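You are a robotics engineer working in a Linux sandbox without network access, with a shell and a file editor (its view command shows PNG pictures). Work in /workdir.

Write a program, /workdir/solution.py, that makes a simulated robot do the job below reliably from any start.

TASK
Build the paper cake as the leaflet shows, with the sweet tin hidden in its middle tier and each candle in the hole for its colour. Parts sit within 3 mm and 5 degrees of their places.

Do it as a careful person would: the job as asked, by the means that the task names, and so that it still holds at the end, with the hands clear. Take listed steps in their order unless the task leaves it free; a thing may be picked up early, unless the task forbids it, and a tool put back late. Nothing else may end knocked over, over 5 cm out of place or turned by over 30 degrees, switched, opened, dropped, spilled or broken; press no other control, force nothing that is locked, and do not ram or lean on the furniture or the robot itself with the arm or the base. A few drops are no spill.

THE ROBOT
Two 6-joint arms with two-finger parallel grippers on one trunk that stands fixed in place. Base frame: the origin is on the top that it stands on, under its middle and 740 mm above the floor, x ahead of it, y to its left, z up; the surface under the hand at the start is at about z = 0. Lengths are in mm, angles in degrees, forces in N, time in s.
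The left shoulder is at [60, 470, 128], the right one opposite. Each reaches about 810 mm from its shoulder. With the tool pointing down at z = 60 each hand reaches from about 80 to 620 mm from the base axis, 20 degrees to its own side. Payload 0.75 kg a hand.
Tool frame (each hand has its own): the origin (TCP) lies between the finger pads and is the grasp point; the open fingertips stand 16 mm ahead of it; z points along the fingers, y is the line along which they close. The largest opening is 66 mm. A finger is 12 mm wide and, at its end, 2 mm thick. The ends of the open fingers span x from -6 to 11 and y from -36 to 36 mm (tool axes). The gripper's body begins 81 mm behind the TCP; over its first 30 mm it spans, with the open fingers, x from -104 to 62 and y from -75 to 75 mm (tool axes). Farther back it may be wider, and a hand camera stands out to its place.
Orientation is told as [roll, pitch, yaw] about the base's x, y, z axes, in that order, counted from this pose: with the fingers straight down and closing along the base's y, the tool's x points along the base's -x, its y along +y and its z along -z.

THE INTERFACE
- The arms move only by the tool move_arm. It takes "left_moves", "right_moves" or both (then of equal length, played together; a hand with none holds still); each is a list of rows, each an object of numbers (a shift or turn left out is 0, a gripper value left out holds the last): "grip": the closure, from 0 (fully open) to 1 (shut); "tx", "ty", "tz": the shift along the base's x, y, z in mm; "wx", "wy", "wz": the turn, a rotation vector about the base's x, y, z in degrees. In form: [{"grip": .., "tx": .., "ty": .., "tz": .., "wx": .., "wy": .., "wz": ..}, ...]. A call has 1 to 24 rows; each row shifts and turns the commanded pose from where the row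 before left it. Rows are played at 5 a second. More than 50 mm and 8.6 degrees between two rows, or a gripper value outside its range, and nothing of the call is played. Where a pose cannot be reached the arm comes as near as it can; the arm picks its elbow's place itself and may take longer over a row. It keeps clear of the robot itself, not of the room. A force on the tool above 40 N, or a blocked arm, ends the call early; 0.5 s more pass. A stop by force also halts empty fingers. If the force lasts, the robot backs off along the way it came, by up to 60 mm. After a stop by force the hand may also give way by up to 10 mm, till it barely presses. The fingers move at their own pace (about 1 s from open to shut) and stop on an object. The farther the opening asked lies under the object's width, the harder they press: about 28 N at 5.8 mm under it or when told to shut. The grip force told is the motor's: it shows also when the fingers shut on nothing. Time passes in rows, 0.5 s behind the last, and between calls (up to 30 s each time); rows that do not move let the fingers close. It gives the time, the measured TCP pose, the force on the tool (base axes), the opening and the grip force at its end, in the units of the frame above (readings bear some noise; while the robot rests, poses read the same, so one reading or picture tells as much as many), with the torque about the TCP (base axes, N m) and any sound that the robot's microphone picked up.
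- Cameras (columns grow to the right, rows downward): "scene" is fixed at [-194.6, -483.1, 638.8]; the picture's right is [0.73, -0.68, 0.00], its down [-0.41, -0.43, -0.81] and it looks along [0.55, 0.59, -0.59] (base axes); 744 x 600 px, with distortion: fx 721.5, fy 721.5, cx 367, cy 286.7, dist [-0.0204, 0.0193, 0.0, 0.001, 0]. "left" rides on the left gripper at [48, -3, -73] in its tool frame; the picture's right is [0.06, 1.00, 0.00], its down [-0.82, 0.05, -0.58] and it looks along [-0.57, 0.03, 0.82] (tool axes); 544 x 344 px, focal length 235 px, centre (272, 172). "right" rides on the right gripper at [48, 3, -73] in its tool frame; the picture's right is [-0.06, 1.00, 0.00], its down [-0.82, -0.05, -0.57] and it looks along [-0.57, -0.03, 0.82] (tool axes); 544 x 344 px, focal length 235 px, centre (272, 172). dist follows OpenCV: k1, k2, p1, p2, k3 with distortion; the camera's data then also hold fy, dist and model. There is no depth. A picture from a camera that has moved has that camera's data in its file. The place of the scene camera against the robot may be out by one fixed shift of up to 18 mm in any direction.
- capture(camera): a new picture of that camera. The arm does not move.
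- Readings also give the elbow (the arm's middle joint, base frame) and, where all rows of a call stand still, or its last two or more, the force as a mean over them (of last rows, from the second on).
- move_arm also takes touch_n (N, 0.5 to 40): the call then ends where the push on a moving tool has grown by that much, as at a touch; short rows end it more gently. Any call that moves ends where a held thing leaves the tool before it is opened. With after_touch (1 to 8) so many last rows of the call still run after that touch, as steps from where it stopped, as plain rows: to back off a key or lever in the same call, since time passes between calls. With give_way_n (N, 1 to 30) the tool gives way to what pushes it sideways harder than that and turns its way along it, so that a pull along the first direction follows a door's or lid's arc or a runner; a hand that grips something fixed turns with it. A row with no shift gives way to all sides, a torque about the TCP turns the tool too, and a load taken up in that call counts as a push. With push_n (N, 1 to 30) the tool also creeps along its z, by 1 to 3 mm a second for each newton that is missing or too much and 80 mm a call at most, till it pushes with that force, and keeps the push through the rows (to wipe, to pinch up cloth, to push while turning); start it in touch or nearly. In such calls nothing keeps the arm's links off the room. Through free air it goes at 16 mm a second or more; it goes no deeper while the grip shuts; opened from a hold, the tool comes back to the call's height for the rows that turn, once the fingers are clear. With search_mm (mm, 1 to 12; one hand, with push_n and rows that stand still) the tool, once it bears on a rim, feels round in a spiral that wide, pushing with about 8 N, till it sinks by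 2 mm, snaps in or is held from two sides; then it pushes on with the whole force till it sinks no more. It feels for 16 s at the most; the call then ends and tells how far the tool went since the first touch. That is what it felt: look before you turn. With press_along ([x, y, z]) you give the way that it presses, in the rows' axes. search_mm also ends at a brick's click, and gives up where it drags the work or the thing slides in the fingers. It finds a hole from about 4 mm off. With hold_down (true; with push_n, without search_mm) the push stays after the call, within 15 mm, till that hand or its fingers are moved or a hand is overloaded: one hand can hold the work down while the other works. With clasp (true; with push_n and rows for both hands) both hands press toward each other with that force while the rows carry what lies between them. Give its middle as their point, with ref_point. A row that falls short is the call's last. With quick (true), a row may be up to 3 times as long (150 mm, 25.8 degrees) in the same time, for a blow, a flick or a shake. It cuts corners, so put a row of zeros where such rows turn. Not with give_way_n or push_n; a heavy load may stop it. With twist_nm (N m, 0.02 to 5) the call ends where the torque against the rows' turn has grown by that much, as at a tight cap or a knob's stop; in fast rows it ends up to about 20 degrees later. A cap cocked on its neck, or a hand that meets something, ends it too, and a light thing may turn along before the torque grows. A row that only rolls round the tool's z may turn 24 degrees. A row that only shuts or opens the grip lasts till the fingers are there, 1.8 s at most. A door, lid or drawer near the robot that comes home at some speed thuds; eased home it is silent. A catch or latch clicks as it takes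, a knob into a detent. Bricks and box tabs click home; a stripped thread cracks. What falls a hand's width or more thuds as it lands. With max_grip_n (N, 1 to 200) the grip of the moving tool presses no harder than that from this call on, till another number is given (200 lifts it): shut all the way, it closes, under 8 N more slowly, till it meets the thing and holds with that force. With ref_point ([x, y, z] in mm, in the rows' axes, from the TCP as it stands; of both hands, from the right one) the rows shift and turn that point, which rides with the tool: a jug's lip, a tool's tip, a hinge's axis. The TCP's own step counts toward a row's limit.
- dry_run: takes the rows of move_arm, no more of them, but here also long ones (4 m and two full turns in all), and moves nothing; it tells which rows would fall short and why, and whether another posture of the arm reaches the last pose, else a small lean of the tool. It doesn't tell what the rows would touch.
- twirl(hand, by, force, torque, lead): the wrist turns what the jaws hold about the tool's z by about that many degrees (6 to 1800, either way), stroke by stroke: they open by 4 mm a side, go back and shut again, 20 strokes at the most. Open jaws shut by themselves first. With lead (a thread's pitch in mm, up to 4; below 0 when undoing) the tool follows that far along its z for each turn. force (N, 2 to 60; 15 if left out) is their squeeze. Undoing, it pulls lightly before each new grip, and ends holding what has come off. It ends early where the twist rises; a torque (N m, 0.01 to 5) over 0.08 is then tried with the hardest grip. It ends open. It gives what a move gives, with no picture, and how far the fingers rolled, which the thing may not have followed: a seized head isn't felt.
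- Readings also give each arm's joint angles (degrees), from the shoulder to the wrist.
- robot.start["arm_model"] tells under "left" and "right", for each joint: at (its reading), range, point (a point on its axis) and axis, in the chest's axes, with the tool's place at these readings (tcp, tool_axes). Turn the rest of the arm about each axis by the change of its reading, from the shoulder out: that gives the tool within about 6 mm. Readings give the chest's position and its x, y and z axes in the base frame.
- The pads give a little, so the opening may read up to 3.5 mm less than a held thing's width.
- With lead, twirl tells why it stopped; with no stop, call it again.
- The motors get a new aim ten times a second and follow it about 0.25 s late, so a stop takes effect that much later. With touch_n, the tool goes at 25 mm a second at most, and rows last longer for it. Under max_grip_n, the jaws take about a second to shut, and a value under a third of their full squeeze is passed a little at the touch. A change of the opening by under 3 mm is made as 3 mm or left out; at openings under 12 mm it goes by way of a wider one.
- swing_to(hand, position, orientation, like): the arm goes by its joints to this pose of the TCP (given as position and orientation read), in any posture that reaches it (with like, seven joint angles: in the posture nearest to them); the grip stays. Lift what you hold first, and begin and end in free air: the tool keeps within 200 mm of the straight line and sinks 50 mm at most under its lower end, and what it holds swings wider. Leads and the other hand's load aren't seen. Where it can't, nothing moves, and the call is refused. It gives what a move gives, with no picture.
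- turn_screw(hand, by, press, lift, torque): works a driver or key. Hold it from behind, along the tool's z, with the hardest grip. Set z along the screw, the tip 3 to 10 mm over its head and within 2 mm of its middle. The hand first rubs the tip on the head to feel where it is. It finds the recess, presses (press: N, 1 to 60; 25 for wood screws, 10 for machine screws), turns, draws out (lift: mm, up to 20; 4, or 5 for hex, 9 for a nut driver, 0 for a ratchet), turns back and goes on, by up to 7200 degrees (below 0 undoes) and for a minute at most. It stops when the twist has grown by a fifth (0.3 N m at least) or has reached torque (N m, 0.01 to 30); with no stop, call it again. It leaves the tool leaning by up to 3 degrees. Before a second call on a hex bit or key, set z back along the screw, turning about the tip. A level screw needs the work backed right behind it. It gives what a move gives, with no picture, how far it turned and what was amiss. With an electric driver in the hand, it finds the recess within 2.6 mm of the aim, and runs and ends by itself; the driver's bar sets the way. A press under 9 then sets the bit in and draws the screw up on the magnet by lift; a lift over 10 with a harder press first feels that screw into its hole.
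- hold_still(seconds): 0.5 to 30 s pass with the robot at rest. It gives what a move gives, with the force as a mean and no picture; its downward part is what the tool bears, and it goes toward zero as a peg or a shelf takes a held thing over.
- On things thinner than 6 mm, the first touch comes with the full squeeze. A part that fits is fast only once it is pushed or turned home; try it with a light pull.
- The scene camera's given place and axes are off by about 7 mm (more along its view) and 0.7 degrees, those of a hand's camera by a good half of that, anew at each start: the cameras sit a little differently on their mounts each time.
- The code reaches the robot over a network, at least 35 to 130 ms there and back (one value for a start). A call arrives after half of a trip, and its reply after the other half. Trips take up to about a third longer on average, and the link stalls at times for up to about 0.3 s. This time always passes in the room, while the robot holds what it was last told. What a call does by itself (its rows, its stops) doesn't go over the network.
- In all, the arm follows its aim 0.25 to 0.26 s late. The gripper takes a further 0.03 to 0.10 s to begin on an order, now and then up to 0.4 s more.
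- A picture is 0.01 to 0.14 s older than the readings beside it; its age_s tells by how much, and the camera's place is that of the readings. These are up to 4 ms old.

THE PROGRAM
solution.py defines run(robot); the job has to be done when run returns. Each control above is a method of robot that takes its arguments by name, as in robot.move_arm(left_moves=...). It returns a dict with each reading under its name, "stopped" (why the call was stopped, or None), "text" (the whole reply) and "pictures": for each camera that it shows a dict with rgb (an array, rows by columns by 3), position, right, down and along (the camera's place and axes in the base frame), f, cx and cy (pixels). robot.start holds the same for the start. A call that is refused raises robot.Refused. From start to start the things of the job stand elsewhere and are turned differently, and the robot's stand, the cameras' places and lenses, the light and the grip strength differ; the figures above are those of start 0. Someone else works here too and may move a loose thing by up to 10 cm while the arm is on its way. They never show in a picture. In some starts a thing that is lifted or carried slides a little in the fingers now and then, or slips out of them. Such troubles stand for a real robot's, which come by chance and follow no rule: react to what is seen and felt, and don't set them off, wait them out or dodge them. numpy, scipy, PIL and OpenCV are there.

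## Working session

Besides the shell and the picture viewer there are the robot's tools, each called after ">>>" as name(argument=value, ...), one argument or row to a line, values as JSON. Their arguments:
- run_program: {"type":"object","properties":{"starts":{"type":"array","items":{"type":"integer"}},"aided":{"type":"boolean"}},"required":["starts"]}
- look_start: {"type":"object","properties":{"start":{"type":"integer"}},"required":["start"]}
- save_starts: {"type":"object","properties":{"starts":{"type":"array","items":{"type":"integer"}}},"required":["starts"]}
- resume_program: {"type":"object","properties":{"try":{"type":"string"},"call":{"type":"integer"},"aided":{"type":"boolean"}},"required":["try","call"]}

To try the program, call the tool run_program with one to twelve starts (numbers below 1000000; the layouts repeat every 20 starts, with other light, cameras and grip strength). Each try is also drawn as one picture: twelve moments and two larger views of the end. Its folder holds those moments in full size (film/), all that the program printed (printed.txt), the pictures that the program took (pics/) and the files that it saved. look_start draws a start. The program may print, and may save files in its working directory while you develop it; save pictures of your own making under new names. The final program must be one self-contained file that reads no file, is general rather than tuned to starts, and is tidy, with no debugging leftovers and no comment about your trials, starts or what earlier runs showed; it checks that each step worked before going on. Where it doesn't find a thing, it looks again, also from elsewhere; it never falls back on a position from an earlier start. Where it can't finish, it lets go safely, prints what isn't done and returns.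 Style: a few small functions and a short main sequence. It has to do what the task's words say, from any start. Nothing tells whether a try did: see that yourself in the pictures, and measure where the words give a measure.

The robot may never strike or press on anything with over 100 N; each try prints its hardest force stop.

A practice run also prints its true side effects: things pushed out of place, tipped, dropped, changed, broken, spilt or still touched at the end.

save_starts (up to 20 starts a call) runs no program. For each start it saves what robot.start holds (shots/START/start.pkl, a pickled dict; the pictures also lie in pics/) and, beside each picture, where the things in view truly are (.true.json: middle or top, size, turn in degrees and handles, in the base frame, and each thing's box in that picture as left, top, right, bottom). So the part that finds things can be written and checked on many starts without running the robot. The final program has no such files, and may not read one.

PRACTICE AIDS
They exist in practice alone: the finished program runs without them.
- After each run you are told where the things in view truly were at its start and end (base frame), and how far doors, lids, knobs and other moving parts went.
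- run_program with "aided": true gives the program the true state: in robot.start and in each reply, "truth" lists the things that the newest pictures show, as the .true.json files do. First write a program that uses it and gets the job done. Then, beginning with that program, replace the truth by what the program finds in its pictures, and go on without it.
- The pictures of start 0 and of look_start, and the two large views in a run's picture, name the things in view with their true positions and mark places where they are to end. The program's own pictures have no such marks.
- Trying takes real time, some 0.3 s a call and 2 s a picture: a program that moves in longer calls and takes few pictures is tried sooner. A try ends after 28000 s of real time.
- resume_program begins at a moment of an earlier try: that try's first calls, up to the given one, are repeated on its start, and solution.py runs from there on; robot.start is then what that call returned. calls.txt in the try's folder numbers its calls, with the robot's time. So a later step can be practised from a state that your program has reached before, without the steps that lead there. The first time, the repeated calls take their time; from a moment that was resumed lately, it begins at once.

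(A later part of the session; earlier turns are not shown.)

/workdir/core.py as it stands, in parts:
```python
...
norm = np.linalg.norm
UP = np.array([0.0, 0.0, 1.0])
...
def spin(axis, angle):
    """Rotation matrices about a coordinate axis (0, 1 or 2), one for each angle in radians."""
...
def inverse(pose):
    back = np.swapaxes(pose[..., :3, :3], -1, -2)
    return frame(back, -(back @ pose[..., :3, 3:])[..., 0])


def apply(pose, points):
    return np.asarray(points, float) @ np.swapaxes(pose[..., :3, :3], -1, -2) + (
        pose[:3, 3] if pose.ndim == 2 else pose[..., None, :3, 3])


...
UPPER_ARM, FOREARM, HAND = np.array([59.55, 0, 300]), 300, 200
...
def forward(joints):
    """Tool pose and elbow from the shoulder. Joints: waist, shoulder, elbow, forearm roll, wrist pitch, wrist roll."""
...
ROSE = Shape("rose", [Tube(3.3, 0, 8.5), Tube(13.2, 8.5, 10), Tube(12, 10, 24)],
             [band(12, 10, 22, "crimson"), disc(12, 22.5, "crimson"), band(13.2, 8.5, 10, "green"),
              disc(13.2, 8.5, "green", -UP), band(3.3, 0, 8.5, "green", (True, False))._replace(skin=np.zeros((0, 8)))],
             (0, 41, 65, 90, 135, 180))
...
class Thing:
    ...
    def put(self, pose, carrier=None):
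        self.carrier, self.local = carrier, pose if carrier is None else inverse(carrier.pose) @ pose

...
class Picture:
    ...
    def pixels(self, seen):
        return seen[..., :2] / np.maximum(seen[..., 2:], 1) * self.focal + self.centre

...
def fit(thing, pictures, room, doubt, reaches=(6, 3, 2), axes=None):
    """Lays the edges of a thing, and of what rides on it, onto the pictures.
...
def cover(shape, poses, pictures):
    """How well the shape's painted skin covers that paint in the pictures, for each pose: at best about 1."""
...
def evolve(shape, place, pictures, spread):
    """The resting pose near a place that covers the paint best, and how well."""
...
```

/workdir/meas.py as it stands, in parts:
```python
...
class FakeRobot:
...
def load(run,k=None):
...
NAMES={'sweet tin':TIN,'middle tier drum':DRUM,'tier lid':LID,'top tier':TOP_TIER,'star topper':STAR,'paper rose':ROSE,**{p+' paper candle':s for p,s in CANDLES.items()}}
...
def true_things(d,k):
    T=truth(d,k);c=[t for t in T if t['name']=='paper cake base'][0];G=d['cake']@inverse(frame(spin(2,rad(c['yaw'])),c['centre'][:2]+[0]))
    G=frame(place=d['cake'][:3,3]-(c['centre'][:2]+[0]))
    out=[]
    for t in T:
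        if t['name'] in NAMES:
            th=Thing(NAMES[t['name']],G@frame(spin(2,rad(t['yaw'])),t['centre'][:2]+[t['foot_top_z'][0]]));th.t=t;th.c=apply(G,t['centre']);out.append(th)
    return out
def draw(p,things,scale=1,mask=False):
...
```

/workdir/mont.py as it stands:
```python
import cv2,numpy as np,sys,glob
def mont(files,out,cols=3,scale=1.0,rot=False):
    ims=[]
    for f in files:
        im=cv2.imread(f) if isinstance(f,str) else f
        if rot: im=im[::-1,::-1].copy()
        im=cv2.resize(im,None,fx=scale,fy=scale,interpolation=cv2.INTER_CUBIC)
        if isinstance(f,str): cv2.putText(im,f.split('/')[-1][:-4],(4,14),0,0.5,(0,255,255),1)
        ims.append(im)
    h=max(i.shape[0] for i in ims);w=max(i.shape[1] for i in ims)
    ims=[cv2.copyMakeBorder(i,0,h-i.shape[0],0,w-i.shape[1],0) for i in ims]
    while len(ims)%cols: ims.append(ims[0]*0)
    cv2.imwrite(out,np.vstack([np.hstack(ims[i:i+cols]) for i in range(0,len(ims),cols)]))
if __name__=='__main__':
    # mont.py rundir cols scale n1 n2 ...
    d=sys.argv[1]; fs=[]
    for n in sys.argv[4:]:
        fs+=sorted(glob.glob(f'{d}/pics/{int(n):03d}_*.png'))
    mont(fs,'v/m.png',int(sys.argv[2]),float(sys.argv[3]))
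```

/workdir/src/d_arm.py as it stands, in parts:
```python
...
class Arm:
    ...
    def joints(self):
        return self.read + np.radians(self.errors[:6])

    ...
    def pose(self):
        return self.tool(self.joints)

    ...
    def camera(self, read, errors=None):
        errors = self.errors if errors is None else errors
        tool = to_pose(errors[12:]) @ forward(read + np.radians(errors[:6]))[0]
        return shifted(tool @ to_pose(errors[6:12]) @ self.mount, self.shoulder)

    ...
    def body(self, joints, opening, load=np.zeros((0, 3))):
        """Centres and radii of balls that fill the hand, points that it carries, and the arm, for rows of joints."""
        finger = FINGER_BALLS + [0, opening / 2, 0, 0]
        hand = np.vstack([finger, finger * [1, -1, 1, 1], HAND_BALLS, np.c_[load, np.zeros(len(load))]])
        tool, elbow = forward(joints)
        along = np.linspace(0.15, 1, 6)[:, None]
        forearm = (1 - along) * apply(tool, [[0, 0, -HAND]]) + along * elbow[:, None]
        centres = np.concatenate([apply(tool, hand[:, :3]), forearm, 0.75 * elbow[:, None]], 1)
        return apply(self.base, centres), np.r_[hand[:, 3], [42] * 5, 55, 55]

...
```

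```bash
cd /workdir && cat src/e_room.py src/f_calib.py src/g_survey.py solution.py dev.py meas.py fake.py show.py build.sh
```

```text
# ---------------------------------------------------------------- moving through the room

class Room:
    """The two arms and all that is known to stand on the table."""

    def __init__(self, robot):
        self.arms = Arm(robot, "left"), Arm(robot, "right")
        self.things = [Thing(TRUNK, np.eye(4))]
        self.floor = 100.0  # until the table has been surveyed, all below this height counts as taken
        self.pictures = []

    def load(self, arm):
        return next((thing for thing in self.things if thing.carrier is arm), None)

    def gaps(self, arm, joints, opening, things):
        """The free room around each ball of an arm and its load, up to 35 mm, for rows of joints."""
        load = self.load(arm)
        carried = apply(load.local, load.shape.hull) if load in things else np.zeros((0, 3))
        centres, radii = arm.body(joints, opening, carried)
        x, y, z = np.moveaxis(centres, -1, 0)
        gaps = np.min([distance([thing for thing in things if thing is not load], centres, 80),
                       z - self.floor, 610 - np.abs(y), 660 - x, x + 160], 0)
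        other = self.arms[arm is self.arms[0]]
        (balls,), sizes = other.body(other.joints[None], other.opening)
        near = ((centres > balls.min(0) - 150) & (centres < balls.max(0) + 150)).all(-1)
        gaps[near] = np.minimum(gaps[near], (cdist(centres[near], balls) - sizes - 15).min(1))
        return np.minimum(gaps - radii, 35)

    def ways_out(self, arm, joints):
        """Postures above and behind a posture."""
        pose = arm.tool(joints)
        back = unit((arm.shoulder - pose[:3, 3]) * [1, 1, 0])
        shifts = np.array([40 * UP, 90 * UP, 160 * UP, 60 * UP + 40 * back, 120 * UP + 70 * back, 180 * UP + 130 * back,
                           -70 * pose[:3, 2]])
        ways = arm.solve(shifted(pose, shifts))
        return ways[within_limits(ways)]

    def travel(self, arm, goal):
        """Takes an arm to a posture by the roomiest short way, slowly where things are near."""
        nodes = np.vstack([arm.joints, goal, self.ways_out(arm, arm.joints), self.ways_out(arm, goal), parked(arm)])
        pairs = np.triu_indices(len(nodes), 1)
        counts = 10 + (np.abs(nodes[pairs[0]] - nodes[pairs[1]]) @ [14, 14, 10, 6, 6, 3]).astype(int)
        paths = np.vstack([np.linspace(nodes[a], nodes[b], count) for a, b, count in zip(*pairs, counts)])
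        gaps = self.gaps(arm, paths, arm.opening, self.things).min(1)
        steps = np.r_[strides(arm.tool(paths)), 0]
        steps[counts.cumsum() - 1] = 0
        worst = gaps - 0.3 * np.minimum(steps, 40) - min(gaps[0] - 3, gaps[counts[0] - 1] - 3, 0)
        costs = np.zeros((len(nodes), len(nodes)))
        costs[pairs] = 15 + np.add.reduceat(steps * (1 + (12 / np.maximum(worst, 0.1)) ** 3), counts.cumsum() - counts)
        total, before = dijkstra(costs, False, 1, True)
        if total[0] > 1e6:
            raise Trouble(f"no free way for the {arm.side} arm")
        route = [0]
        while route[-1] != 1:
            route.append(before[route[-1]])
        path = np.vstack([np.linspace(nodes[a], nodes[b], 40) for a, b in zip(route, route[1:])])
        gaps = self.gaps(arm, path, arm.opening, self.things).min(1)
        arm.follow(path, np.clip(0.9 * gaps, 5, 29))

    def park(self, arm):
        if np.abs(arm.joints - parked(arm)).max() > 0.1:
            self.travel(arm, parked(arm))

    def vantages(self, arm, point, span, ignore=None):
        """Postures with a clear look at a point from about span away, and the direction of each look."""
        count = 2500
        heading = np.arctan2(*(point - arm.shoulder)[1::-1])
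        turns = leaning(heading + RANDOM.uniform(-1.7, 1.7, count), RANDOM.uniform(-0.2, 1.0, count),
                        RANDOM.vonmises(0, 0.8, count))
        camera = to_pose(arm.errors[6:12]) @ arm.mount
        looks = turns @ camera[:3, :3] @ unit(np.array([0, -0.27, 1]))
        eyes = point - looks * span * RANDOM.uniform(0.85, 1.25, (count, 1))
        joints = arm.solve(frame(turns, eyes - turns @ camera[:3, 3]))
        keep = within_limits(joints, 0.03) & (looks[:, 2] < -0.35)
        keep[keep] = ~hidden([thing for thing in self.things if thing is not ignore], point, eyes[keep], 8)
        keep[keep] = self.gaps(arm, joints[keep], arm.opening, self.things).min(1) > 20
        return joints[keep], looks[keep]

    def view(self, arm, point, span, count, ignore=None):
        """Pictures of a point from well-spread directions."""
        self.park(self.arms[arm is self.arms[0]])
        for further in (1, 1.4, 2):
            joints, looks = self.vantages(arm, point, span * further, ignore)
            if len(joints) > 15:
                break
        pictures, spread = [], np.full(len(joints), 1.2)
        for _ in range(count if len(joints) else 0):
            best = np.argmax(spread - 1.2 * np.abs(looks[:, 2] + 0.68) - 0.1 * norm(joints - arm.joints, axis=1))
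            self.travel(arm, joints[best])
            pictures.append(arm.look())
            spread = np.minimum(spread, norm(looks - looks[best], axis=1))
        return pictures

    def nearer_arm(self, point):
        return min(self.arms, key=lambda arm: norm(arm.shoulder - point))


def parked(arm):
    side = np.sign(arm.shoulder[1])
    return arm.solve(frame(leaning(-0.4 * side, 0), arm.shoulder + [250, -70 * side, 140]))


# ---------------------------------------------------------------- calibration on the cake

Sighting = namedtuple("Sighting", "arm joints cake_in_camera weight")
ERROR_DOUBT = np.array([2.0, 1.0, 1.0, 3.0, 3.0, 3.0, 0.3, 0.3, 0.3, 4.0, 4.0, 4.0, 0.4, 0.4, 0.01, 2.5, 2.5, 1.5])


def sight_cake(picture):
    """The cake's pose as this one picture shows it, or None."""
    best = max((fit(Thing(CAKE, guess), [picture], [], [4, 4, 4, 15, 15, 15], (12, 8, 4, 2, 2))
                for guess in guess_cake(picture)), key=lambda found: found.count)
    if best.count < 60 or best.share < 0.55:
        return None
    spread = 2 * np.linalg.inv(best.information + 1e-3 * np.eye(6)) + np.diag([0.03] * 3 + [0.15] * 3) ** 2
    return Sighting(picture.arm, picture.joints, inverse(picture.camera) @ best.pose,
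                    np.linalg.cholesky(np.linalg.inv(spread)).T)


def calibrate(arms, sightings, cake):
    """Fits both arms' errors and the cake's place to all sightings. Returns the cake's pose."""
    def cake_at(values):
        return frame(spin(2, np.radians(values[0])), [*values[1:], 0])

    def misses(values):
        found = np.zeros((len(sightings), 6))
        for k, (arm, rows, joints, seen) in enumerate(groups):
            if rows:
                found[rows] = to_six(inverse(cake_at(values[36:])) @ arm.camera(joints, values[18 * k:18 * k + 18]) @ seen)
        return (weights @ found[..., None])[..., 0]

    groups = []
    for arm in arms:
        rows = [k for k, sighting in enumerate(sightings) if sighting.arm is arm]
        groups.append((arm, rows, np.array([sightings[k].joints for k in rows]),
                       np.array([sightings[k].cake_in_camera for k in rows])))
    weights = np.array([sighting.weight for sighting in sightings])
    values = np.r_[arms[0].errors, arms[1].errors, np.degrees(np.arctan2(cake[1, 0], cake[0, 0])), cake[:2, 3]]
    prior = 1 / np.r_[ERROR_DOUBT, ERROR_DOUBT, 1e4, 1e4, 1e4] ** 2
    for scale in (1000, 30, 5, 4, 4):
        miss = misses(values)
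        slope = np.stack([(misses(values + 1e-3 * step) - miss).ravel() / 1e-3 for step in np.eye(39)], 1)
        weighted = slope.T / np.repeat(1 + (miss ** 2).sum(1) / scale ** 2, 6)
        values = values - np.linalg.solve(weighted @ slope + np.diag(prior), weighted @ miss.ravel() + prior * values)
    arms[0].errors, arms[1].errors = values[:18], values[18:36]
    calibrate.miss = miss
    return cake_at(values[36:])


def find_cake_first(room):
    """A rough place for the cake, seen with either hand from high above the middle of the table."""
    for x, y in ((350, 0), (250, 100), (450, -100), (250, -100), (450, 100)):
        for arm in room.arms:
            for picture in room.view(arm, np.array([x, y, 50.0]), 330, 1):
                sighting = sight_cake(picture)
                if sighting:
                    return picture.camera @ sighting.cake_in_camera
    raise Trouble("the cake base is nowhere to be seen")


def learn_arms(room, cake):
    """Looks at the cake from postures as unlike as can be, and fits the arms' errors to what is seen."""
    sightings = []
    for arm in room.arms:
        room.park(room.arms[arm is room.arms[0]])
        postures, _ = room.vantages(arm, cake.middle + 15 * UP, 230, cake)
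        novelty, enough = np.full(len(postures), np.inf), len(sightings) + 10
        for _ in range(16):
            novelty = np.minimum(novelty, norm((postures - arm.joints) * [4, 2, 2, 2, 2, 0.6], axis=1))
            room.travel(arm, postures[novelty.argmax()])
            room.pictures.append(arm.look())
            sighting = sight_cake(room.pictures[-1])
            if sighting:
                sightings.append(sighting)
                cake.put(calibrate(room.arms, sightings, cake.pose))
            if len(sightings) == enough:
                break
    return sightings


# ---------------------------------------------------------------- finding the things

def wall_at(x):
    return frame(spin(2, -np.pi / 2) @ spin(0, np.radians(-30)), [x, 0, 0])


def survey(room):
    """Pictures of the whole working area."""
    pictures = []
    for arm in room.arms:
        for x, y in ((420, 330), (260, 350), (190, 150), (380, 200)):
            pictures += room.view(arm, np.array([x, y * np.sign(arm.shoulder[1]), 20]), 270, 2)
    return pictures
import sys; sys.path.insert(0,'/workdir')
from dev import *
def run(robot):
    room=Room(robot)
    try:
        wall=Thing(BACK_WALL,wall_at(470));room.things.append(wall);tag('first')
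        cake=Thing(CAKE,find_cake_first(room));cake.put(frame(spin(2,np.arctan2(cake.pose[1,0],cake.pose[0,0])),cake.pose[:3,3]*[1,1,0]));room.things.append(cake);wall.put(wall_at(max(470,cake.middle[0]+90)))
        tag('tour');S=learn_arms(room,cake);print(len(S),norm(calibrate.miss,axis=1).max().round(1),round(time.process_time()))
        tag('survey');survey(room)
        tc=[t for t in robot.start['truth'] if t['name']=='paper cake base'][0];off=cake.pose[:3,3]-(tc['centre'][:2]+[0])
        T=[t for t in robot.start['truth'] if t['name'] in NAMES]
        for t in T: room.things.append(Thing(NAMES[t['name']],frame(spin(2,rad(t['yaw'])),off+(t['centre'][:2]+[t['foot_top_z'][0]]))))
        room.floor=22
        for t,th in zip(T,room.things[3:]):
            if 'candle' in t['name'] and RANDOM.random()<.6: continue
            tag(t['name']);p=off+t['centre'];room.view(room.nearer_arm(p),p,110+1.3*th.shape.size,3,th)
        print(round(time.process_time()))
    finally: save()
"""dev logging around core"""
import sys,pickle,time,json; sys.path.insert(0,'/workdir')
import core
from core import *
np.set_printoptions(precision=2,suppress=True,linewidth=170)
rad=np.radians
LOG=[];MOVES=[];G=dict(tag='',room=None)
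def tag(t): G['tag']=t
_look=Arm.look
def look(s):
    cap=s.robot.capture;box={}
    class R:
        def capture(_,**k): box['o']=cap(**k);return box['o']
    r=s.robot;s.robot=R();p=_look(s);s.robot=r;o=box['o'];room=G['room']
    sh=dict(o['pictures'][s.side])
    LOG.append(dict(tag=G['tag'],side=s.side,shot=sh,read=s.read.copy(),opening=s.opening,truth=o.get('truth'),mount=s.mount,all={b.side:(b.read.copy(),b.opening) for b in room.arms},
        things=[(t.shape.name,t.pose,'arm' if isinstance(t.carrier,Arm) else None if t.carrier is None else 'cake') for t in room.things]));p.n=len(LOG)-1
    return p
Arm.look=look
_play=Arm.play
def play(s,path,touching=False):
    a0,l0,r0=s.aimed.copy(),s.lead.copy(),s.read.copy()
    _play(s,path,touching);MOVES.append(dict(side=s.side,tag=G['tag'],aimed0=a0,lead0=l0,read0=r0,path=np.asarray(path)-rad(s.errors[:6]),lead=s.lead.copy(),read=s.read.copy(),touching=touching))
Arm.play=play
_init=Room.__init__
def init(s,robot): _init(s,robot);G['room']=s
Room.__init__=init
def save():
    room=G['room'];cake=[t for t in room.things if t.shape is CAKE]
    pickle.dump(dict(log=LOG,moves=MOVES,cake=cake[0].pose if cake else None,errors={a.side:a.errors for a in room.arms}),open('log.pkl','wb'))
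NAMES={'sweet tin':TIN,'middle tier drum':DRUM,'tier lid':LID,'top tier':TOP_TIER,'star topper':STAR,'paper rose':ROSE,**{p+' paper candle':s for p,s in CANDLES.items()}}
from core import *
import core,pickle,sys
from mont import mont
np.set_printoptions(precision=2,suppress=True,linewidth=170)
rad=np.radians
class FakeRobot:
    def __init__(s,k=0): s.start=pickle.load(open(f'/workdir/shots/{k}/start.pkl','rb'))
def load(run,k=None):
    d=pickle.load(open(run+'/log.pkl','rb'))
    k=int(run.split('start')[-1])%20
    r=FakeRobot(k);A={s:Arm(r,s) for s in('left','right')}
    for s in A: A[s].errors=d['errors'][s]
    P=[]
    for e in d['log']:
        a=A[e['side']];a.read=e['read'];a.mount=e.get('mount',a.mount);a.opening=e['opening'];p=Picture(a,e['shot']);p.e=e;P.append(p)
    return d,A,P
def tool(A,e,side):
    a=A[side];return a.base@forward(e['all'][side][0]+rad(a.errors[:6]))[0]
def rectify(p,T,u,v,o,ur,vr,res=.1):
    """image on plane through o (frame T) with axes u,v; grid lines every 5"""
    us=np.arange(ur[0],ur[1],res);vs=np.arange(vr[1],vr[0],-res)
    pts=np.array(o)+us[None,:,None]*np.array(u)+vs[:,None,None]*np.array(v)
    px=p.pixels(apply(inverse(p.camera)@T,pts)).astype(np.float32)
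    im=cv2.remap(p.e['shot']['rgb'][...,::-1].copy(),px[...,0],px[...,1],cv2.INTER_CUBIC)
    im=(255*(im/255.)**.6).astype(np.uint8);ov=im.copy()
    st=10 if ur[1]-ur[0]>70 else 5
    for x in range(int(np.ceil(ur[0]/st))*st,int(ur[1]),st):
        c=int((x-ur[0])/res);cv2.line(ov,(c,0),(c,im.shape[0]),(255,255,0));cv2.putText(im,str(x),(c+1,10),0,.33,(0,255,255)) if x%(2*st)==0 else 0
    for y in range(int(np.ceil(vr[0]/st))*st,int(vr[1]),st):
        c=int((vr[1]-y)/res);cv2.line(ov,(0,c),(im.shape[1],c),(255,255,0));cv2.putText(im,str(y),(1,c-1),0,.33,(0,255,255)) if y%(2*st)==0 else 0
    return cv2.addWeighted(im,.8,ov,.2,0)
NAMES={'sweet tin':TIN,'middle tier drum':DRUM,'tier lid':LID,'top tier':TOP_TIER,'star topper':STAR,'paper rose':ROSE,**{p+' paper candle':s for p,s in CANDLES.items()}}
def truth(d,k):
    T=[]
    src=json.load(open(f'/workdir/shots/{k%20}/pics/000_scene.true.json'))['things']+[t for e in d['log'] for t in (e['truth'] or [])]
    for t in src:
        if not any(u['name']==t['name'] and (t['name']!='paper rose' or norm(np.subtract(u['centre'],t['centre']))<5) for u in T): T.append(t)
    return T
def true_things(d,k):
    T=truth(d,k);c=[t for t in T if t['name']=='paper cake base'][0];G=d['cake']@inverse(frame(spin(2,rad(c['yaw'])),c['centre'][:2]+[0]))
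    G=frame(place=d['cake'][:3,3]-(c['centre'][:2]+[0]))
    out=[]
    for t in T:
        if t['name'] in NAMES:
            th=Thing(NAMES[t['name']],G@frame(spin(2,rad(t['yaw'])),t['centre'][:2]+[t['foot_top_z'][0]]));th.t=t;th.c=apply(G,t['centre']);out.append(th)
    return out
def draw(p,things,scale=1,mask=False):
    im=cv2.resize((255*np.clip(p.rgb[...,::-1],0,1)**.8).astype(np.uint8),None,fx=scale,fy=scale,interpolation=cv2.INTER_CUBIC)
    if mask:
        cs,_=cv2.findContours(cv2.resize(p.fingers.astype(np.uint8),None,fx=scale,fy=scale,interpolation=0),cv2.RETR_LIST,1);cv2.drawContours(im,cs,-1,(0,255,255),1)
    for th in things:
        e=th.shape.outline(apply(inverse(th.pose),p.camera[:3,3]));w=apply(th.pose,e[:,:3]);w=w[~hidden([t for t in things if t.shape is not STAR],w,p.camera[:3,3])]
        for x,y in (p.pixels(apply(inverse(p.camera),w))+.5)*scale:
            if 0<=x<im.shape[1] and 0<=y<im.shape[0]: cv2.circle(im,(int(x),int(y)),1 if scale>1 else 0,(255,255,0),-1)
    return im[::-1,::-1].copy()
import json
"""kinematic stand-in to check planners offline"""
from meas import *
import time
class Fake(FakeRobot):
    def move_arm(s,**k):
        side='left' if 'left_moves' in k else 'right';a=s.arms[side=='right']
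        for r in k[side+'_moves']:
            assert norm([r.get(x,0) for x in('tx','ty','tz')])<50 and norm([r.get(x,0) for x in('wx','wy','wz')])<8.6,r
        s.rows+=len(k[side+'_moves']);T=forward(a.aimed)[0];g=k[side+'_moves'][0].get('grip')
        return {side+'_orientation':Rotation.from_matrix(T[:3,:3]@TOOL_DOWN).as_euler('xyz',degrees=True),side+'_position':T[:3,3]+a.shoulder,side+'_opening':a.opening if g is None else 66*(1-g),'stopped':None}
if __name__=='__main__':
    r=Fake(0);r.rows=0;room=Room(r);r.arms=room.arms;Arm.look=lambda s:print(s.side,s.pose[:3,3],np.degrees(s.joints),r.rows,round(time.process_time(),1))
    room.things+=[Thing(BACK_WALL,wall_at(490)),Thing(CAKE,frame(place=[400,44,0]))]
    survey(room)
import sys,pickle,re
from mont import *
d=pickle.load(open(sys.argv[1]+'/log.pkl','rb'));ims=[]
for i,e in enumerate(d['log']):
    if re.search(sys.argv[4],f"{i}:{e['tag']}"):
        im=e['shot']['rgb'][::-1,::-1,::-1].copy()
        if len(sys.argv)>5: x0,y0,x1,y1=map(int,sys.argv[5].split(','));im=im[y0:y1,x0:x1].copy()
        cv2.putText(im,f"{i}:{e['tag']}",(2,10),0,.35,(0,255,255));ims.append(im)
mont(ims,'v/m.png',int(sys.argv[2]),float(sys.argv[3]))
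#!/bin/bash
cd /workdir; cat src/[a-y]_*.py > core.py
```

```bash
cd /workdir && ls runs/008_start11 runs/008_start11/film; tail -5 runs/008_start11/calls.txt | cut -c1-400; cat runs/008_start11/printed.txt | tail; python -c "
from meas import *
d=pickle.load(open('runs/008_start11/log.pkl','rb'))
for m in d['moves'][-3:]:
    print(m['side'],m['tag'],np.degrees(m['read0']),np.degrees(m['read']))
e=d['log'][-1];print(e['all'],d['errors'],d['cake'])
for s in ('left','right'):
    q=np.vstack([m['path'] for m in d['moves'] if m['side']==s]);T,el=forward(q);print(s,np.degrees(q.min(0)),np.degrees(q.max(0)),el.min(0),el.max(0))
r=FakeRobot(11);print(r.start['arm_model']['right']);print(r.start['text'] if 'text' in r.start else '')
"
```

```text
runs/008_start11:
calls.txt
film
film.png
log.pkl
pics
printed.txt
solution.py

runs/008_start11/film:
00_0s.png
01_24s.png
02_52s.png
03_76s.png
04_104s.png
05_143s.png
06_175s.png
07_227s.png
08_289s.png
09_369s.png
10_460s.png
11_548s.png
190 535.2 s move_arm
191 540.5 s move_arm
192 544.5 s move_arm
193 544.6 s capture
194 547.6 s move_arm
    ~~~~~~~~~^^^^^^^^^^^^^^^^^^^^^^^^^^^^^^^^^^^^^^^^^^^^^^^^^^^^^^^^^^^^^^^^^^^^^^^^^^^^^^
  File "/workdir/dev.py", line 23, in play
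    _play(s,path,touching);MOVES.append(dict(side=s.side,tag=G['tag'],aimed0=a0,lead0=l0,read0=r0,path=np.asarray(path)-rad(s.errors[:6]),lead=s.lead.copy(),read=s.read.copy(),touching=touching))
    ~~~~~^^^^^^^^^^^^^^^^^
  File "/workdir/core.py", line 626, in play
    self.send(rows[first:first + 24])
    ~~~~~~~~~^^^^^^^^^^^^^^^^^^^^^^^^
  File "/workdir/core.py", line 635, in send
    raise Trouble(f"the {self.side} arm stopped: {reply['stopped']}")
core.Trouble: the right arm stopped: stopped in row 11 (right hand): the arm was blocked (upper arm on something outside); the commanded pose is now the measured one
right paper rose [  69.79   35.63   75.2   -46.71  100.23 -128.39] [  39.82   15.97  106.2    24.66   73.08 -109.16]
right paper rose [  39.68   15.87  106.37   24.64   73.05 -109.28] [  76.4     4.05  111.74  -26.96   78.27 -150.53]
right paper rose [  76.22    4.06  111.66  -26.94   78.24 -150.75] [ 56.92 -18.73 144.94   7.    23.97  12.56]
{'left': (array([-0.27, -0.31,  1.77, -0.01,  1.72,  0.14]), 66.0), 'right': (array([ 1.  , -0.33,  2.53,  0.12,  0.42,  0.23]), 66.0)} {'left': array([-0.13,  0.03,  0.11,  0.57, -1.49, -0.86, -0.2 , -0.19, -0.01, -0.75, -0.36,  4.09,  0.1 , -0.16, -0.  , -0.08,  0.35, -0.52]), 'right': array([-0.75,  0.03,  0.16,  2.57, -1.69,  1.23,  0.11, -0.52,  0.01, -4.51,  0.03, -1.27, -0.06, -0.17, -0.  ,  0.08, -0.35,  1.  ])} [[ -0.06   1.     0.   379.92]
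 [ -1.    -0.06   0.    50.12]
 [  0.     0.     1.     0.  ]
 [  0.     0.     0.     1.  ]]
left [-119.33  -38.87   35.39  -53.12   26.3  -154.92] [ 13.9   45.91 149.95  63.7  111.8  158.67] [-141.82 -203.2   165.96] [233.67  64.75 305.85]
right [  -9.68  -37.83   37.03  -65.6    23.03 -159.02] [105.93  46.1  144.41  67.21 111.14 152.7 ] [-125.41  -55.03  165.13] [192.98 243.44 305.85]
{'at': [23.64, 5.58, 0.0, 82.59, -0.03, 93.08, 23.45], 'range': [[-175.0, 175.0], [-104.0, 70.0], [0.0, 0.0], [2.0, 178.0], [-175.0, 175.0], [-105.0, 126.0], [-175.0, 175.0]], 'point': [[60.0, -470.0, -48.0], [60.0, -470.0, 0.0], [60.0, -470.0, 0.0], [141.0, -434.5, 292.8], [324.2, -354.4, 299.2], [415.7, -314.3, 302.4], [413.7, -315.3, 197.7]], 'axis': [[0.0, 0.0, 1.0], [-0.4009, 0.9161, 0.0], [0.0, 0.0, 0.0], [-0.4009, 0.9161, 0.0], [0.9156, 0.4007, 0.0319], [-0.4009, 0.9161, -0.0006], [-0.0198, -0.0093, -0.9998]], 'slides': [False, False, False, False, False, False, False], 'tcp': [411.9, -316.2, 102.7], 'tool_axes': [[-0.9998, -0.0024, 0.019], [-0.0026, 1.0, -0.0092], [-0.019, -0.0093, -0.9998]]}
time_s: 0.0
left_position: [284.7, 49.9, 268.4]
left_orientation: [1.1, 0.6, -0.4]
left_contact_force: [-0.1, -0.6, -0.7]
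left_torque: [-0.01, -0.05, 0.03]
left_opening: 66.0
left_grip_force: 0.1
left_joint angles: [61.8, 30.1, 0.0, 38.2, 0.1, 112.9, 61.4]
left_elbow: [155.0, 292.1, 358.1]
right_position: [411.8, -316.1, 230.9]
right_orientation: [-0.5, 1.1, 0.1]
right_contact_force: [0.6, -0.4, 0.2]
right_torque: [-0.01, -0.02, -0.05]
right_opening: 66.0
right_grip_force: 0.0
right_joint angles: [23.6, 5.6, 0.0, 82.6, 0.0, 93.1, 23.4]
right_elbow: [140.8, -435.0, 420.9]
chest position: [-0.1, 0.0, 128.1]
chest axes: [[1.0, 0.0, 0.0], [0.0, 1.0, 0.0], [0.0, 0.0, 1.0]]
```

View /workdir/runs/008_start11/film/11_548s.png

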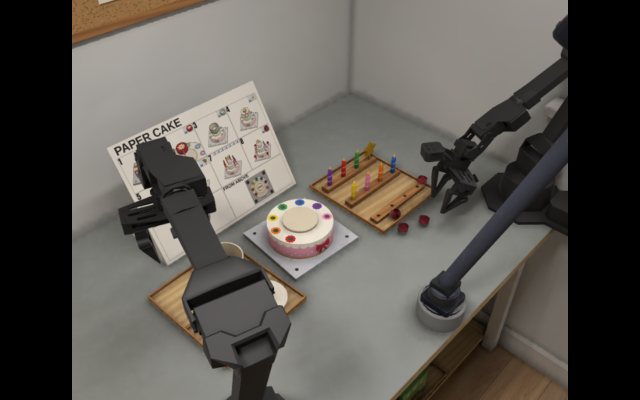

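```bash
cd /workdir && grep -h "stopped" runs/007_start11/printed.txt | tail -2; python -c "
from meas import *
import glob
for f in sorted(glob.glob('runs/00[78]*/log.pkl')):
  d=pickle.load(open(f,'rb'))
  for s in ('left','right'):
    q=np.vstack([m['path'] for m in d['moves'] if m['side']==s]);T,el=forward(q);print(f[5:16],s,np.degrees(q.min(0))[:3],np.degrees(q.max(0))[:3],el.min(0),el.max(0))
"
```

```text
    raise Trouble(f"the {self.side} arm stopped: {reply['stopped']}")
core.Trouble: the right arm stopped: stopped in row 19 (right hand): the arm was blocked (forearm on something outside); the commanded pose is now the measured one
007_start10 left [-124.51  -51.09   37.36] [ 50.5   42.64 156.76] [-193.72 -220.84  180.36] [217.97  82.84 305.85]
007_start10 right [-19.53 -31.5   35.05] [121.03  45.5  147.31] [-105.22  -56.28  167.78] [205.62 221.59 305.85]
007_start11 left [-124.23  -50.77   34.64] [  8.19  44.96 140.35] [-188.67 -228.21  170.19] [223.07  72.68 305.85]
007_start11 right [ 15.64 -18.39  20.22] [ 83.83  58.84 119.07] [-36.74 -12.47 104.28] [191.37 253.52 305.85]
007_start12 left [-84.39 -32.44  34.84] [-15.75  43.93 139.72] [ -57.52 -238.58  174.72] [213.79 100.57 305.85]
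007_start12 right [ 15.64 -18.39  80.55] [ 48.06  -0.31 101.4 ] [-36.74 -10.29 300.32] [ 38.72  43.09 305.85]
007_start13 left [-79.75 -26.22  36.7 ] [-15.67  45.14 140.45] [ -40.63 -182.55  169.4 ] [225.14  69.54 305.85]
007_start13 right [ 15.64 -18.39  83.13] [ 48.03  -0.29 101.4 ] [-36.74 -10.29 300.3 ] [ 38.81  43.15 305.85]
007_start23 left [-79.71 -22.46  34.9 ] [-15.52  45.57 136.17] [ -38.47 -179.97  167.49] [219.64  53.79 305.85]
007_start23 right [ 15.64 -18.39  86.92] [ 27.99  -6.19 101.4 ] [-36.74 -10.29 303.46] [ 23.72  12.61 305.81]
007_start27 left [-79.73 -20.74  35.19] [-15.73  45.21 134.64] [ -37.03 -180.55  169.1 ] [223.94  44.8  305.85]
007_start27 right [ 15.64 -18.39  76.85] [ 47.51  -3.62 101.4 ] [-36.74 -10.29 303.16] [ 27.36  29.87 305.83]
008_start11 left [-119.33  -38.87   35.39] [ 13.9   45.91 149.95] [-141.82 -203.2   165.96] [233.67  64.75 305.85]
008_start11 right [ -9.68 -37.83  37.03] [105.93  46.1  144.41] [-125.41  -55.03  165.13] [192.98 243.44 305.85]
008_start12 left [-119.48  -41.38   34.47] [ 23.42  44.61 159.66] [-143.95 -215.76  171.73] [210.46  55.55 305.85]
008_start12 right [-11.76 -34.27  37.78] [118.37  46.52 147.64] [-105.53  -56.48  163.2 ] [196.02 243.04 305.85]
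008_start13 left [-119.25  -39.54   37.08] [ 14.63  43.34 156.01] [-145.07 -201.28  177.33] [219.07  40.03 305.85]
008_start13 right [-10.07 -39.12  37.98] [117.17  45.51 153.42] [-129.9   -60.04  167.76] [198.08 240.88 305.85]
008_start27 left [-120.02  -39.91   39.45] [ 12.92  41.33 153.57] [-143.56 -183.55  185.96] [218.59  64.94 305.85]
008_start27 right [ -8.2  -38.55  35.  ] [114.45  48.69 140.21] [-130.8   -50.97  153.3 ] [193.07 263.29 305.85]
```

```bash
cd /workdir && python -c "
import cv2,numpy as np
ims=[cv2.resize(cv2.imread('runs/008_start11/film/'+f)[0:260,400:570],None,fx=2,fy=2,interpolation=cv2.INTER_CUBIC) for f in ('00_0s.png','07_227s.png','09_369s.png','11_548s.png')]
cv2.imwrite('v/m.png',np.hstack(ims))"
```

```text
(no output)
```

View /workdir/v/m.png

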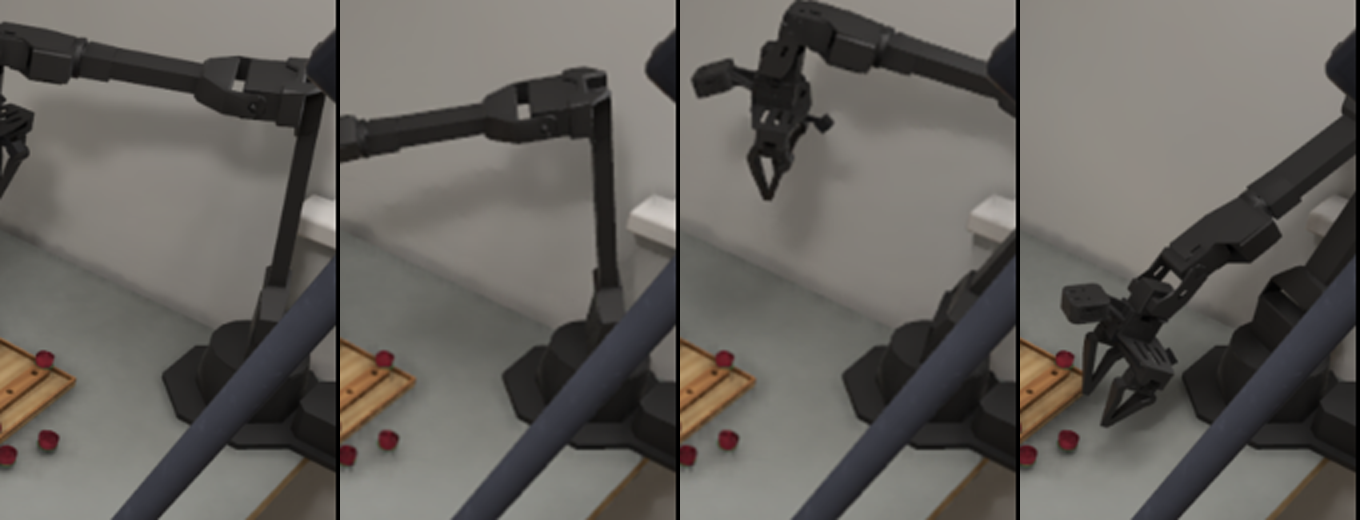

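```bash
cd /workdir && cat > solution.py <<'E'
def run(robot):
    s=robot.start
    print(s['right_joint angles'],s['right_elbow'],s['right_position'])
E
python -c "
import cv2,numpy as np,glob
from mont import mont
fs=['runs/006_start%d'%k for k in range(10)]+['runs/007_start10','runs/008_start11','runs/008_start12','runs/008_start13']
mont([cv2.imread(f+'/film/00_0s.png')[:,72:568] for f in fs],'v/m.png',5,.6)"
```

```text
(no output)
```

>>> resume_program(
  try="008_start11",
  call=194,
)

```text
start 11: the program ran to its end; ended at 548 s after 0 calls; force stops 0; side effects: none; picture: runs/009_start11/film.png
truly, at the start (base frame, mm): paper cake base middle [375.0, 48.0, 34.0], turned -93.0 degrees; middle tier drum middle [420.0, 247.0, 29.0], turned -87.0 degrees; sweet tin middle [395.0, 342.0, 17.0], turned 170.0 degrees; tier lid middle [286.0, 240.0, 20.0], turned -87.0 degrees; top tier middle [307.0, 357.0, 27.0], turned -2.0 degrees; star topper middle [450.0, -296.0, 45.0], turned -90.0 degrees; red paper candle middle [450.0, -188.0, 46.0], turned -90.0 degrees; orange paper candle middle [365.0, -242.0, 46.0], turned -90.0 degrees; yellow paper candle middle [365.0, -134.0, 46.0], turned -90.0 degrees; green paper candle middle [450.0, -242.0, 46.0], turned -90.0 degrees; blue paper candle middle [365.0, -296.0, 46.0], turned -90.0 degrees; purple paper candle middle [450.0, -134.0, 46.0], turned -90.0 degrees; pink paper candle middle [365.0, -188.0, 46.0], turned -90.0 degrees; paper rose middle [253.0, -166.0, 19.0], turned -164.0 degrees; paper rose middle [190.0, -203.0, 12.0], turned -99.0 degrees; paper rose middle [283.0, -322.0, 22.0], turned 123.0 degrees
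truly, at the end (base frame, mm): paper cake base middle [375.0, 48.0, 34.0], turned -93.0 degrees; middle tier drum middle [420.0, 247.0, 29.0], turned -87.0 degrees; sweet tin middle [395.0, 342.0, 17.0], turned 170.0 degrees; tier lid middle [286.0, 240.0, 20.0], turned -87.0 degrees; top tier middle [307.0, 357.0, 27.0], turned -2.0 degrees; star topper middle [450.0, -296.0, 45.0], turned -90.0 degrees; red paper candle middle [450.0, -188.0, 46.0], turned -90.0 degrees; orange paper candle middle [365.0, -242.0, 46.0], turned -90.0 degrees; yellow paper candle middle [365.0, -134.0, 46.0], turned -90.0 degrees; green paper candle middle [450.0, -242.0, 46.0], turned -90.0 degrees; blue paper candle middle [365.0, -296.0, 46.0], turned -90.0 degrees; purple paper candle middle [450.0, -134.0, 46.0], turned -90.0 degrees; pink paper candle middle [365.0, -188.0, 46.0], turned -90.0 degrees; paper rose middle [253.0, -166.0, 19.0], turned -164.0 degrees; paper rose middle [190.0, -203.0, 12.0], turned -99.0 degrees; paper rose middle [283.0, -322.0, 22.0], turned 123.0 degrees
[62.6, -22.5, 0.0, 149.2, -1.5, 30.4, 7.0] [31.9, -523.0, 427.9] [181.6, -241.9, 64.9]
```

View /workdir/v/m.png

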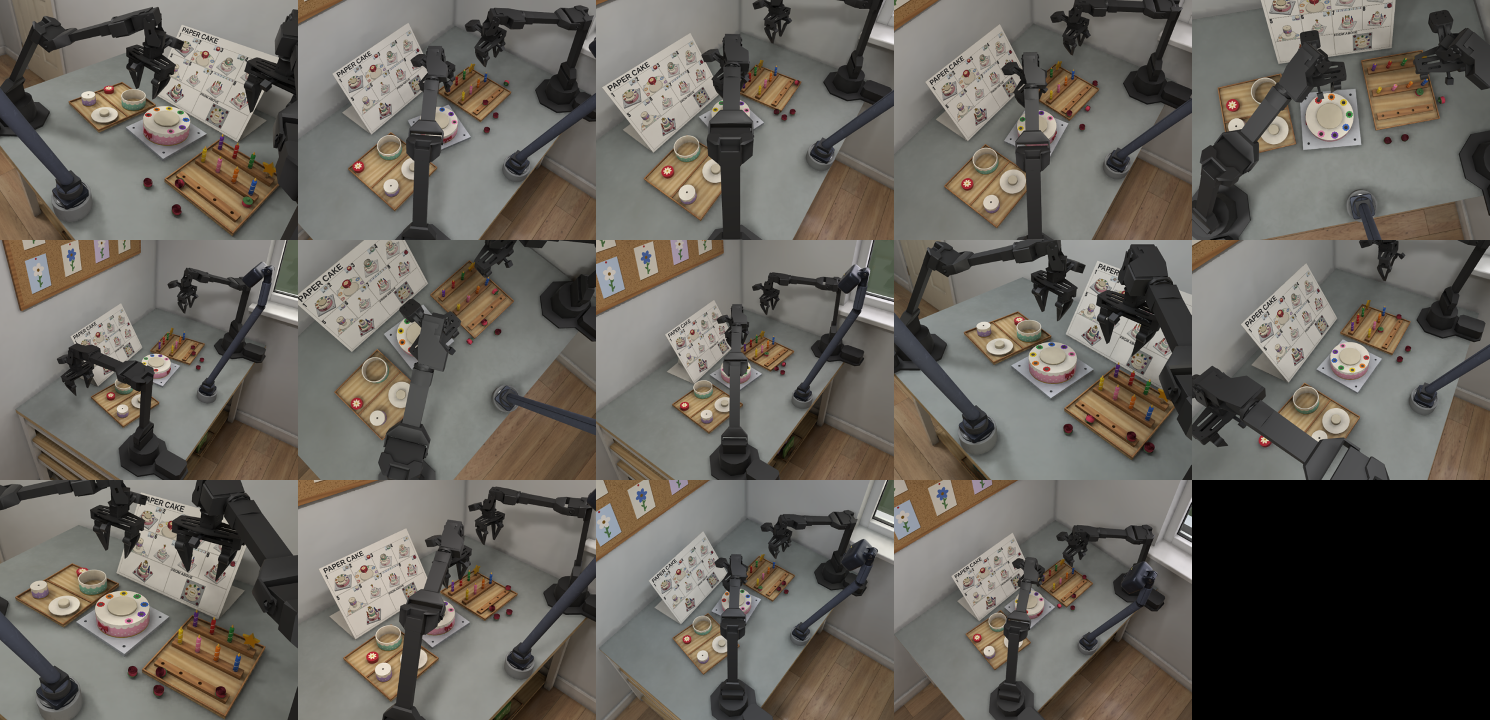

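```bash
cd /workdir && python - <<'E'
import re
s=open('src/d_arm.py').read()
s=s.replace("""        centres = np.concatenate([apply(tool, hand[:, :3]), forearm, 0.75 * elbow[:, None]], 1)
        return apply(self.base, centres), np.r_[hand[:, 3], [42] * 5, 55, 55]""","""        crank = spin(2, joints[:, 0]) @ spin(1, joints[:, 1]) @ (UPPER_ARM * UP)
        centres = np.concatenate([apply(tool, hand[:, :3]), forearm, crank[:, None], 0.7 * crank[:, None]], 1)
        return apply(self.base, centres), np.r_[hand[:, 3], [42] * 9]""").replace("[42] * 9","[42] * 8")
open('src/d_arm.py','w').write(s)
s=open('src/e_room.py').read()
s=s.replace("610 - np.abs(y)","590 - np.abs(y)")
open('src/e_room.py','w').write(s)
E
./build.sh
cat > t6.py <<'E'
from meas import *
import re
def groups(run):
    d,A,P=load(run);k=int(run.split('start')[-1]);TT=true_things(d,k);out=[]
    i=[n for n,p in enumerate(P) if p.e['tag'] in NAMES]
    for n in i[::3]:
        ps=P[n:n+3]
        if len(ps)<3 or len({p.e['tag'] for p in ps})>1: continue
        c=[t for t in TT if t.t['name']==ps[0].e['tag']]
        th=min(c,key=lambda t:sum(norm(p.pixels(apply(inverse(p.camera),t.c))-[272,108]) for p in ps))
        out.append((th,ps))
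    return d,TT,out
def crop(p,th,things,s=3,h=None):
    c=p.pixels(apply(inverse(p.camera),th.middle));r=h or int(1.15*th.shape.size*235/norm(p.camera[:3,3]-th.middle));s=120/r
    im=draw(p,things,s);H,W=im.shape[:2];im=cv2.copyMakeBorder(im,300,300,300,300,0);x,y=int(W-c[0]*s)+300,int(H-c[1]*s)+300
    return im[y-120:y+120,x-120:x+120]
if __name__=='__main__':
  ims=[]
  for run in sys.argv[2:]:
    d,TT,G=groups('runs/'+run)
    for th,ps in G:
        if not re.search(sys.argv[1],th.t['name']): continue
        if th.shape is ROSE or th.t.get('tilt',0)>5: th.put(evolve(th.shape,th.c,ps,4)[0])
        f=fit(th,ps,TT,[3,3,10,5,5,5] if th.shape is not ROSE else [15,15,15,5,5,5],(8,4,2,2));th.put(f.pose)
        print(run,th.t['name'],th.t['size'],th.t.get('tilt'),'mid',th.middle-th.c,'tilt',np.degrees(np.arccos(f.pose[2,2])).round(1),'z',f.pose[2,3].round(1),round(f.share,2),f.count,cover(th.shape,f.pose[None],ps))
        ims+=[crop(p,th,[th]) for p in ps]
  mont(ims,'v/m.png',6,1)
E
python t6.py 'tin|drum|lid|top' 008_start12 008_start13
```

```text
008_start12 middle tier drum [94.0, 94.0, 42.0] 0 mid [-3.06 -0.59  0.12] tilt 0.1 z 8.1 0.64 249 [-0.16]
008_start12 sweet tin [44.0, 44.0, 18.0] 0 mid [-3.87  0.57 -0.33] tilt 0.7 z 7.7 0.59 130 [0.42]
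008_start12 tier lid [98.0, 98.0, 24.0] 0 mid [-3.08 -1.37  0.99] tilt 0.2 z 8.7 0.81 177 [3.3]
008_start12 top tier [54.0, 54.0, 38.0] 0 mid [-4.71 -1.53  0.44] tilt 0.4 z 8.4 0.4 98 [0.82]
008_start12 star topper [46.0, 8.0, 74.0] 0 mid [3.94 0.16 0.41] tilt 0.1 z 8.4 0.49 128 [0.56]
008_start13 middle tier drum [94.0, 94.0, 42.0] 0 mid [ 2.52 -0.96  0.1 ] tilt 0.1 z 8.1 0.73 285 [-0.15]
008_start13 sweet tin [44.0, 44.0, 18.0] 0 mid [ 4.03 -0.13  0.15] tilt 0.7 z 8.2 0.65 142 [0.46]
008_start13 tier lid [98.0, 98.0, 24.0] 0 mid [3.11 1.75 0.93] tilt 0.1 z 8.7 0.85 186 [2.89]
008_start13 top tier [54.0, 54.0, 38.0] 0 mid [4.74 0.93 0.56] tilt 0.1 z 8.6 0.71 175 [0.72]
008_start13 star topper [46.0, 8.0, 74.0] 0 mid [-1.42  0.94 -0.39] tilt 6.8 z 7.9 0.42 114 [0.57]
```

View /workdir/v/m.png

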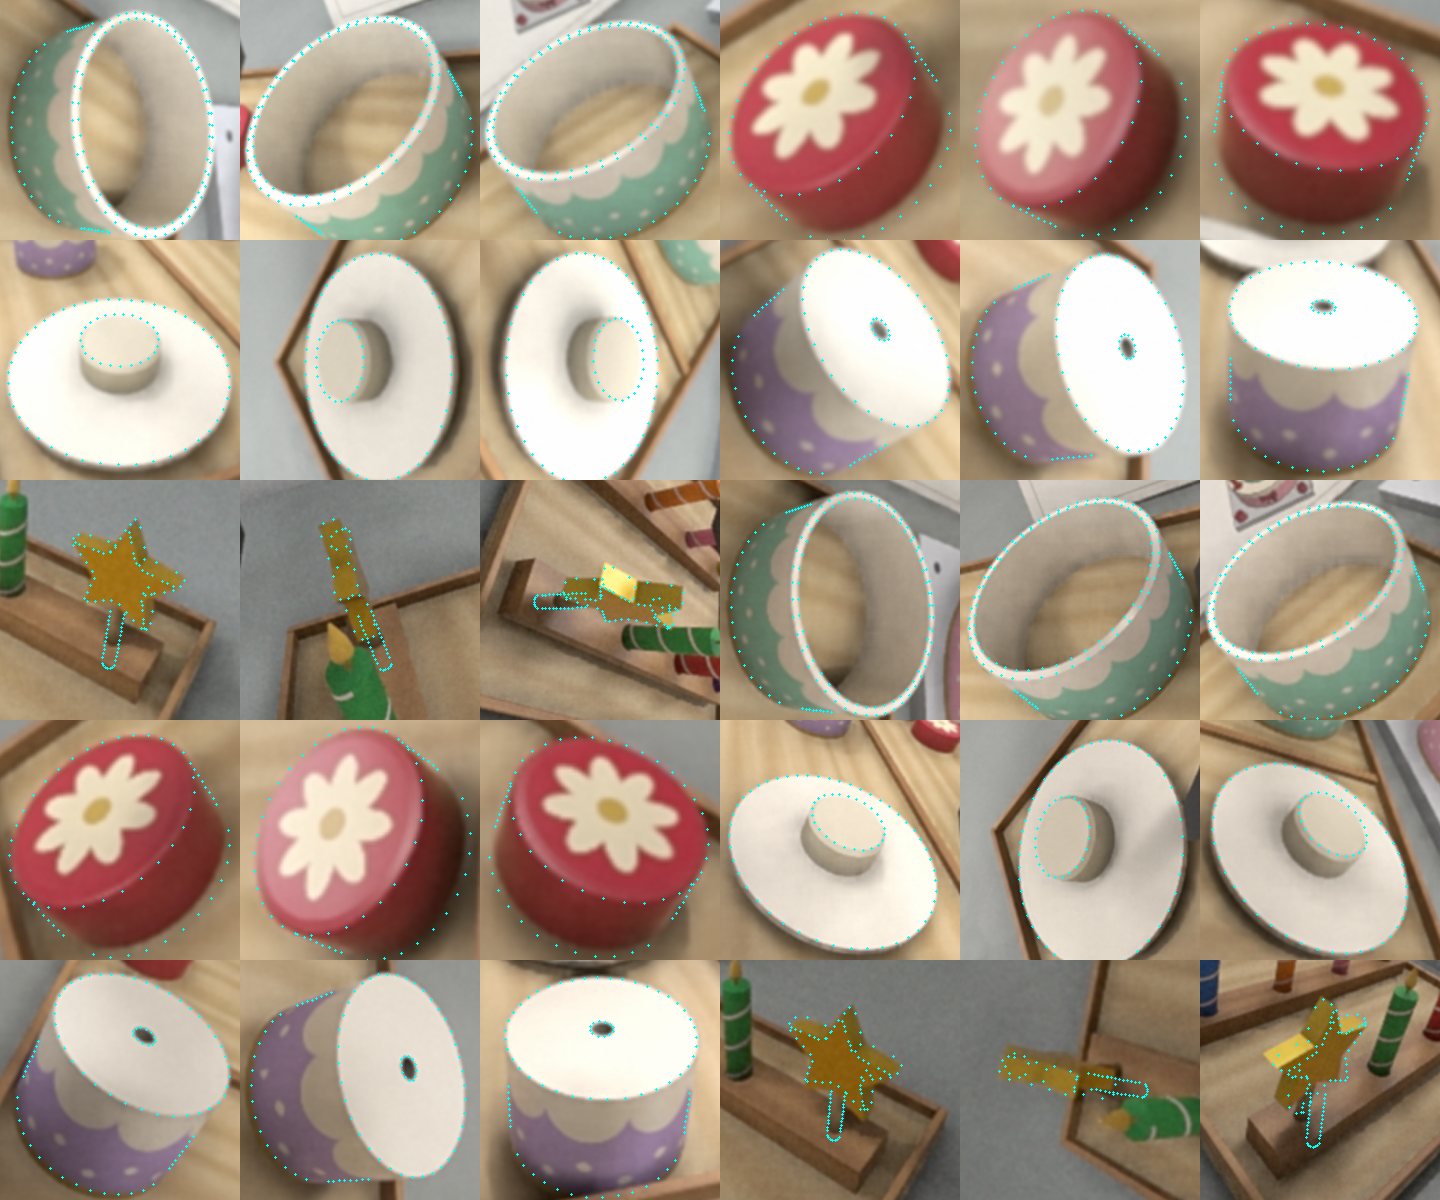

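```bash
cd /workdir && python t6.py 'rose|candle' 008_start12 008_start27 | cut -c1-150
```

```text
008_start12 purple paper candle [12.0, 12.0, 76.0] 0 mid [1.67 0.64 0.01] tilt 0.1 z 8.0 0.47 95 [0.01]
008_start12 pink paper candle [12.0, 12.0, 76.0] 0 mid [ 2.51 -0.61  0.25] tilt 0.2 z 8.2 0.35 70 [-0.25]
008_start12 paper rose [27.0, 27.0, 24.0] 0 mid [ 1.87 -2.66  0.12] tilt 4.7 z 0.2 0.49 75 [0.68]
008_start12 paper rose [27.0, 27.0, 24.0] 40 mid [ 3.47 -0.98  0.46] tilt 39.4 z 10.2 0.31 48 [0.59]
008_start12 paper rose [27.0, 27.0, 24.0] 180 mid [ 1.9  -0.28  1.21] tilt 179.1 z 33.2 0.55 96 [0.59]
008_start27 purple paper candle [12.0, 12.0, 76.0] 0 mid [ 2.18  0.03 -0.13] tilt 0.2 z 7.9 0.48 96 [-0.03]
008_start27 pink paper candle [12.0, 12.0, 76.0] 0 mid [ 2.91 -1.    0.19] tilt 0.8 z 8.2 0.33 68 [-0.24]
008_start27 paper rose [27.0, 27.0, 24.0] 0 mid [ 1.01 -3.05  0.88] tilt 3.6 z 0.9 0.44 60 [0.69]
008_start27 paper rose [27.0, 27.0, 24.0] 41 mid [ 0.9  -2.39 -0.23] tilt 35.8 z 1.0 0.43 65 [0.71]
008_start27 paper rose [27.0, 27.0, 24.0] 180 mid [ 2.44 -1.47  1.21] tilt 178.2 z 33.2 0.49 85 [0.37]
```

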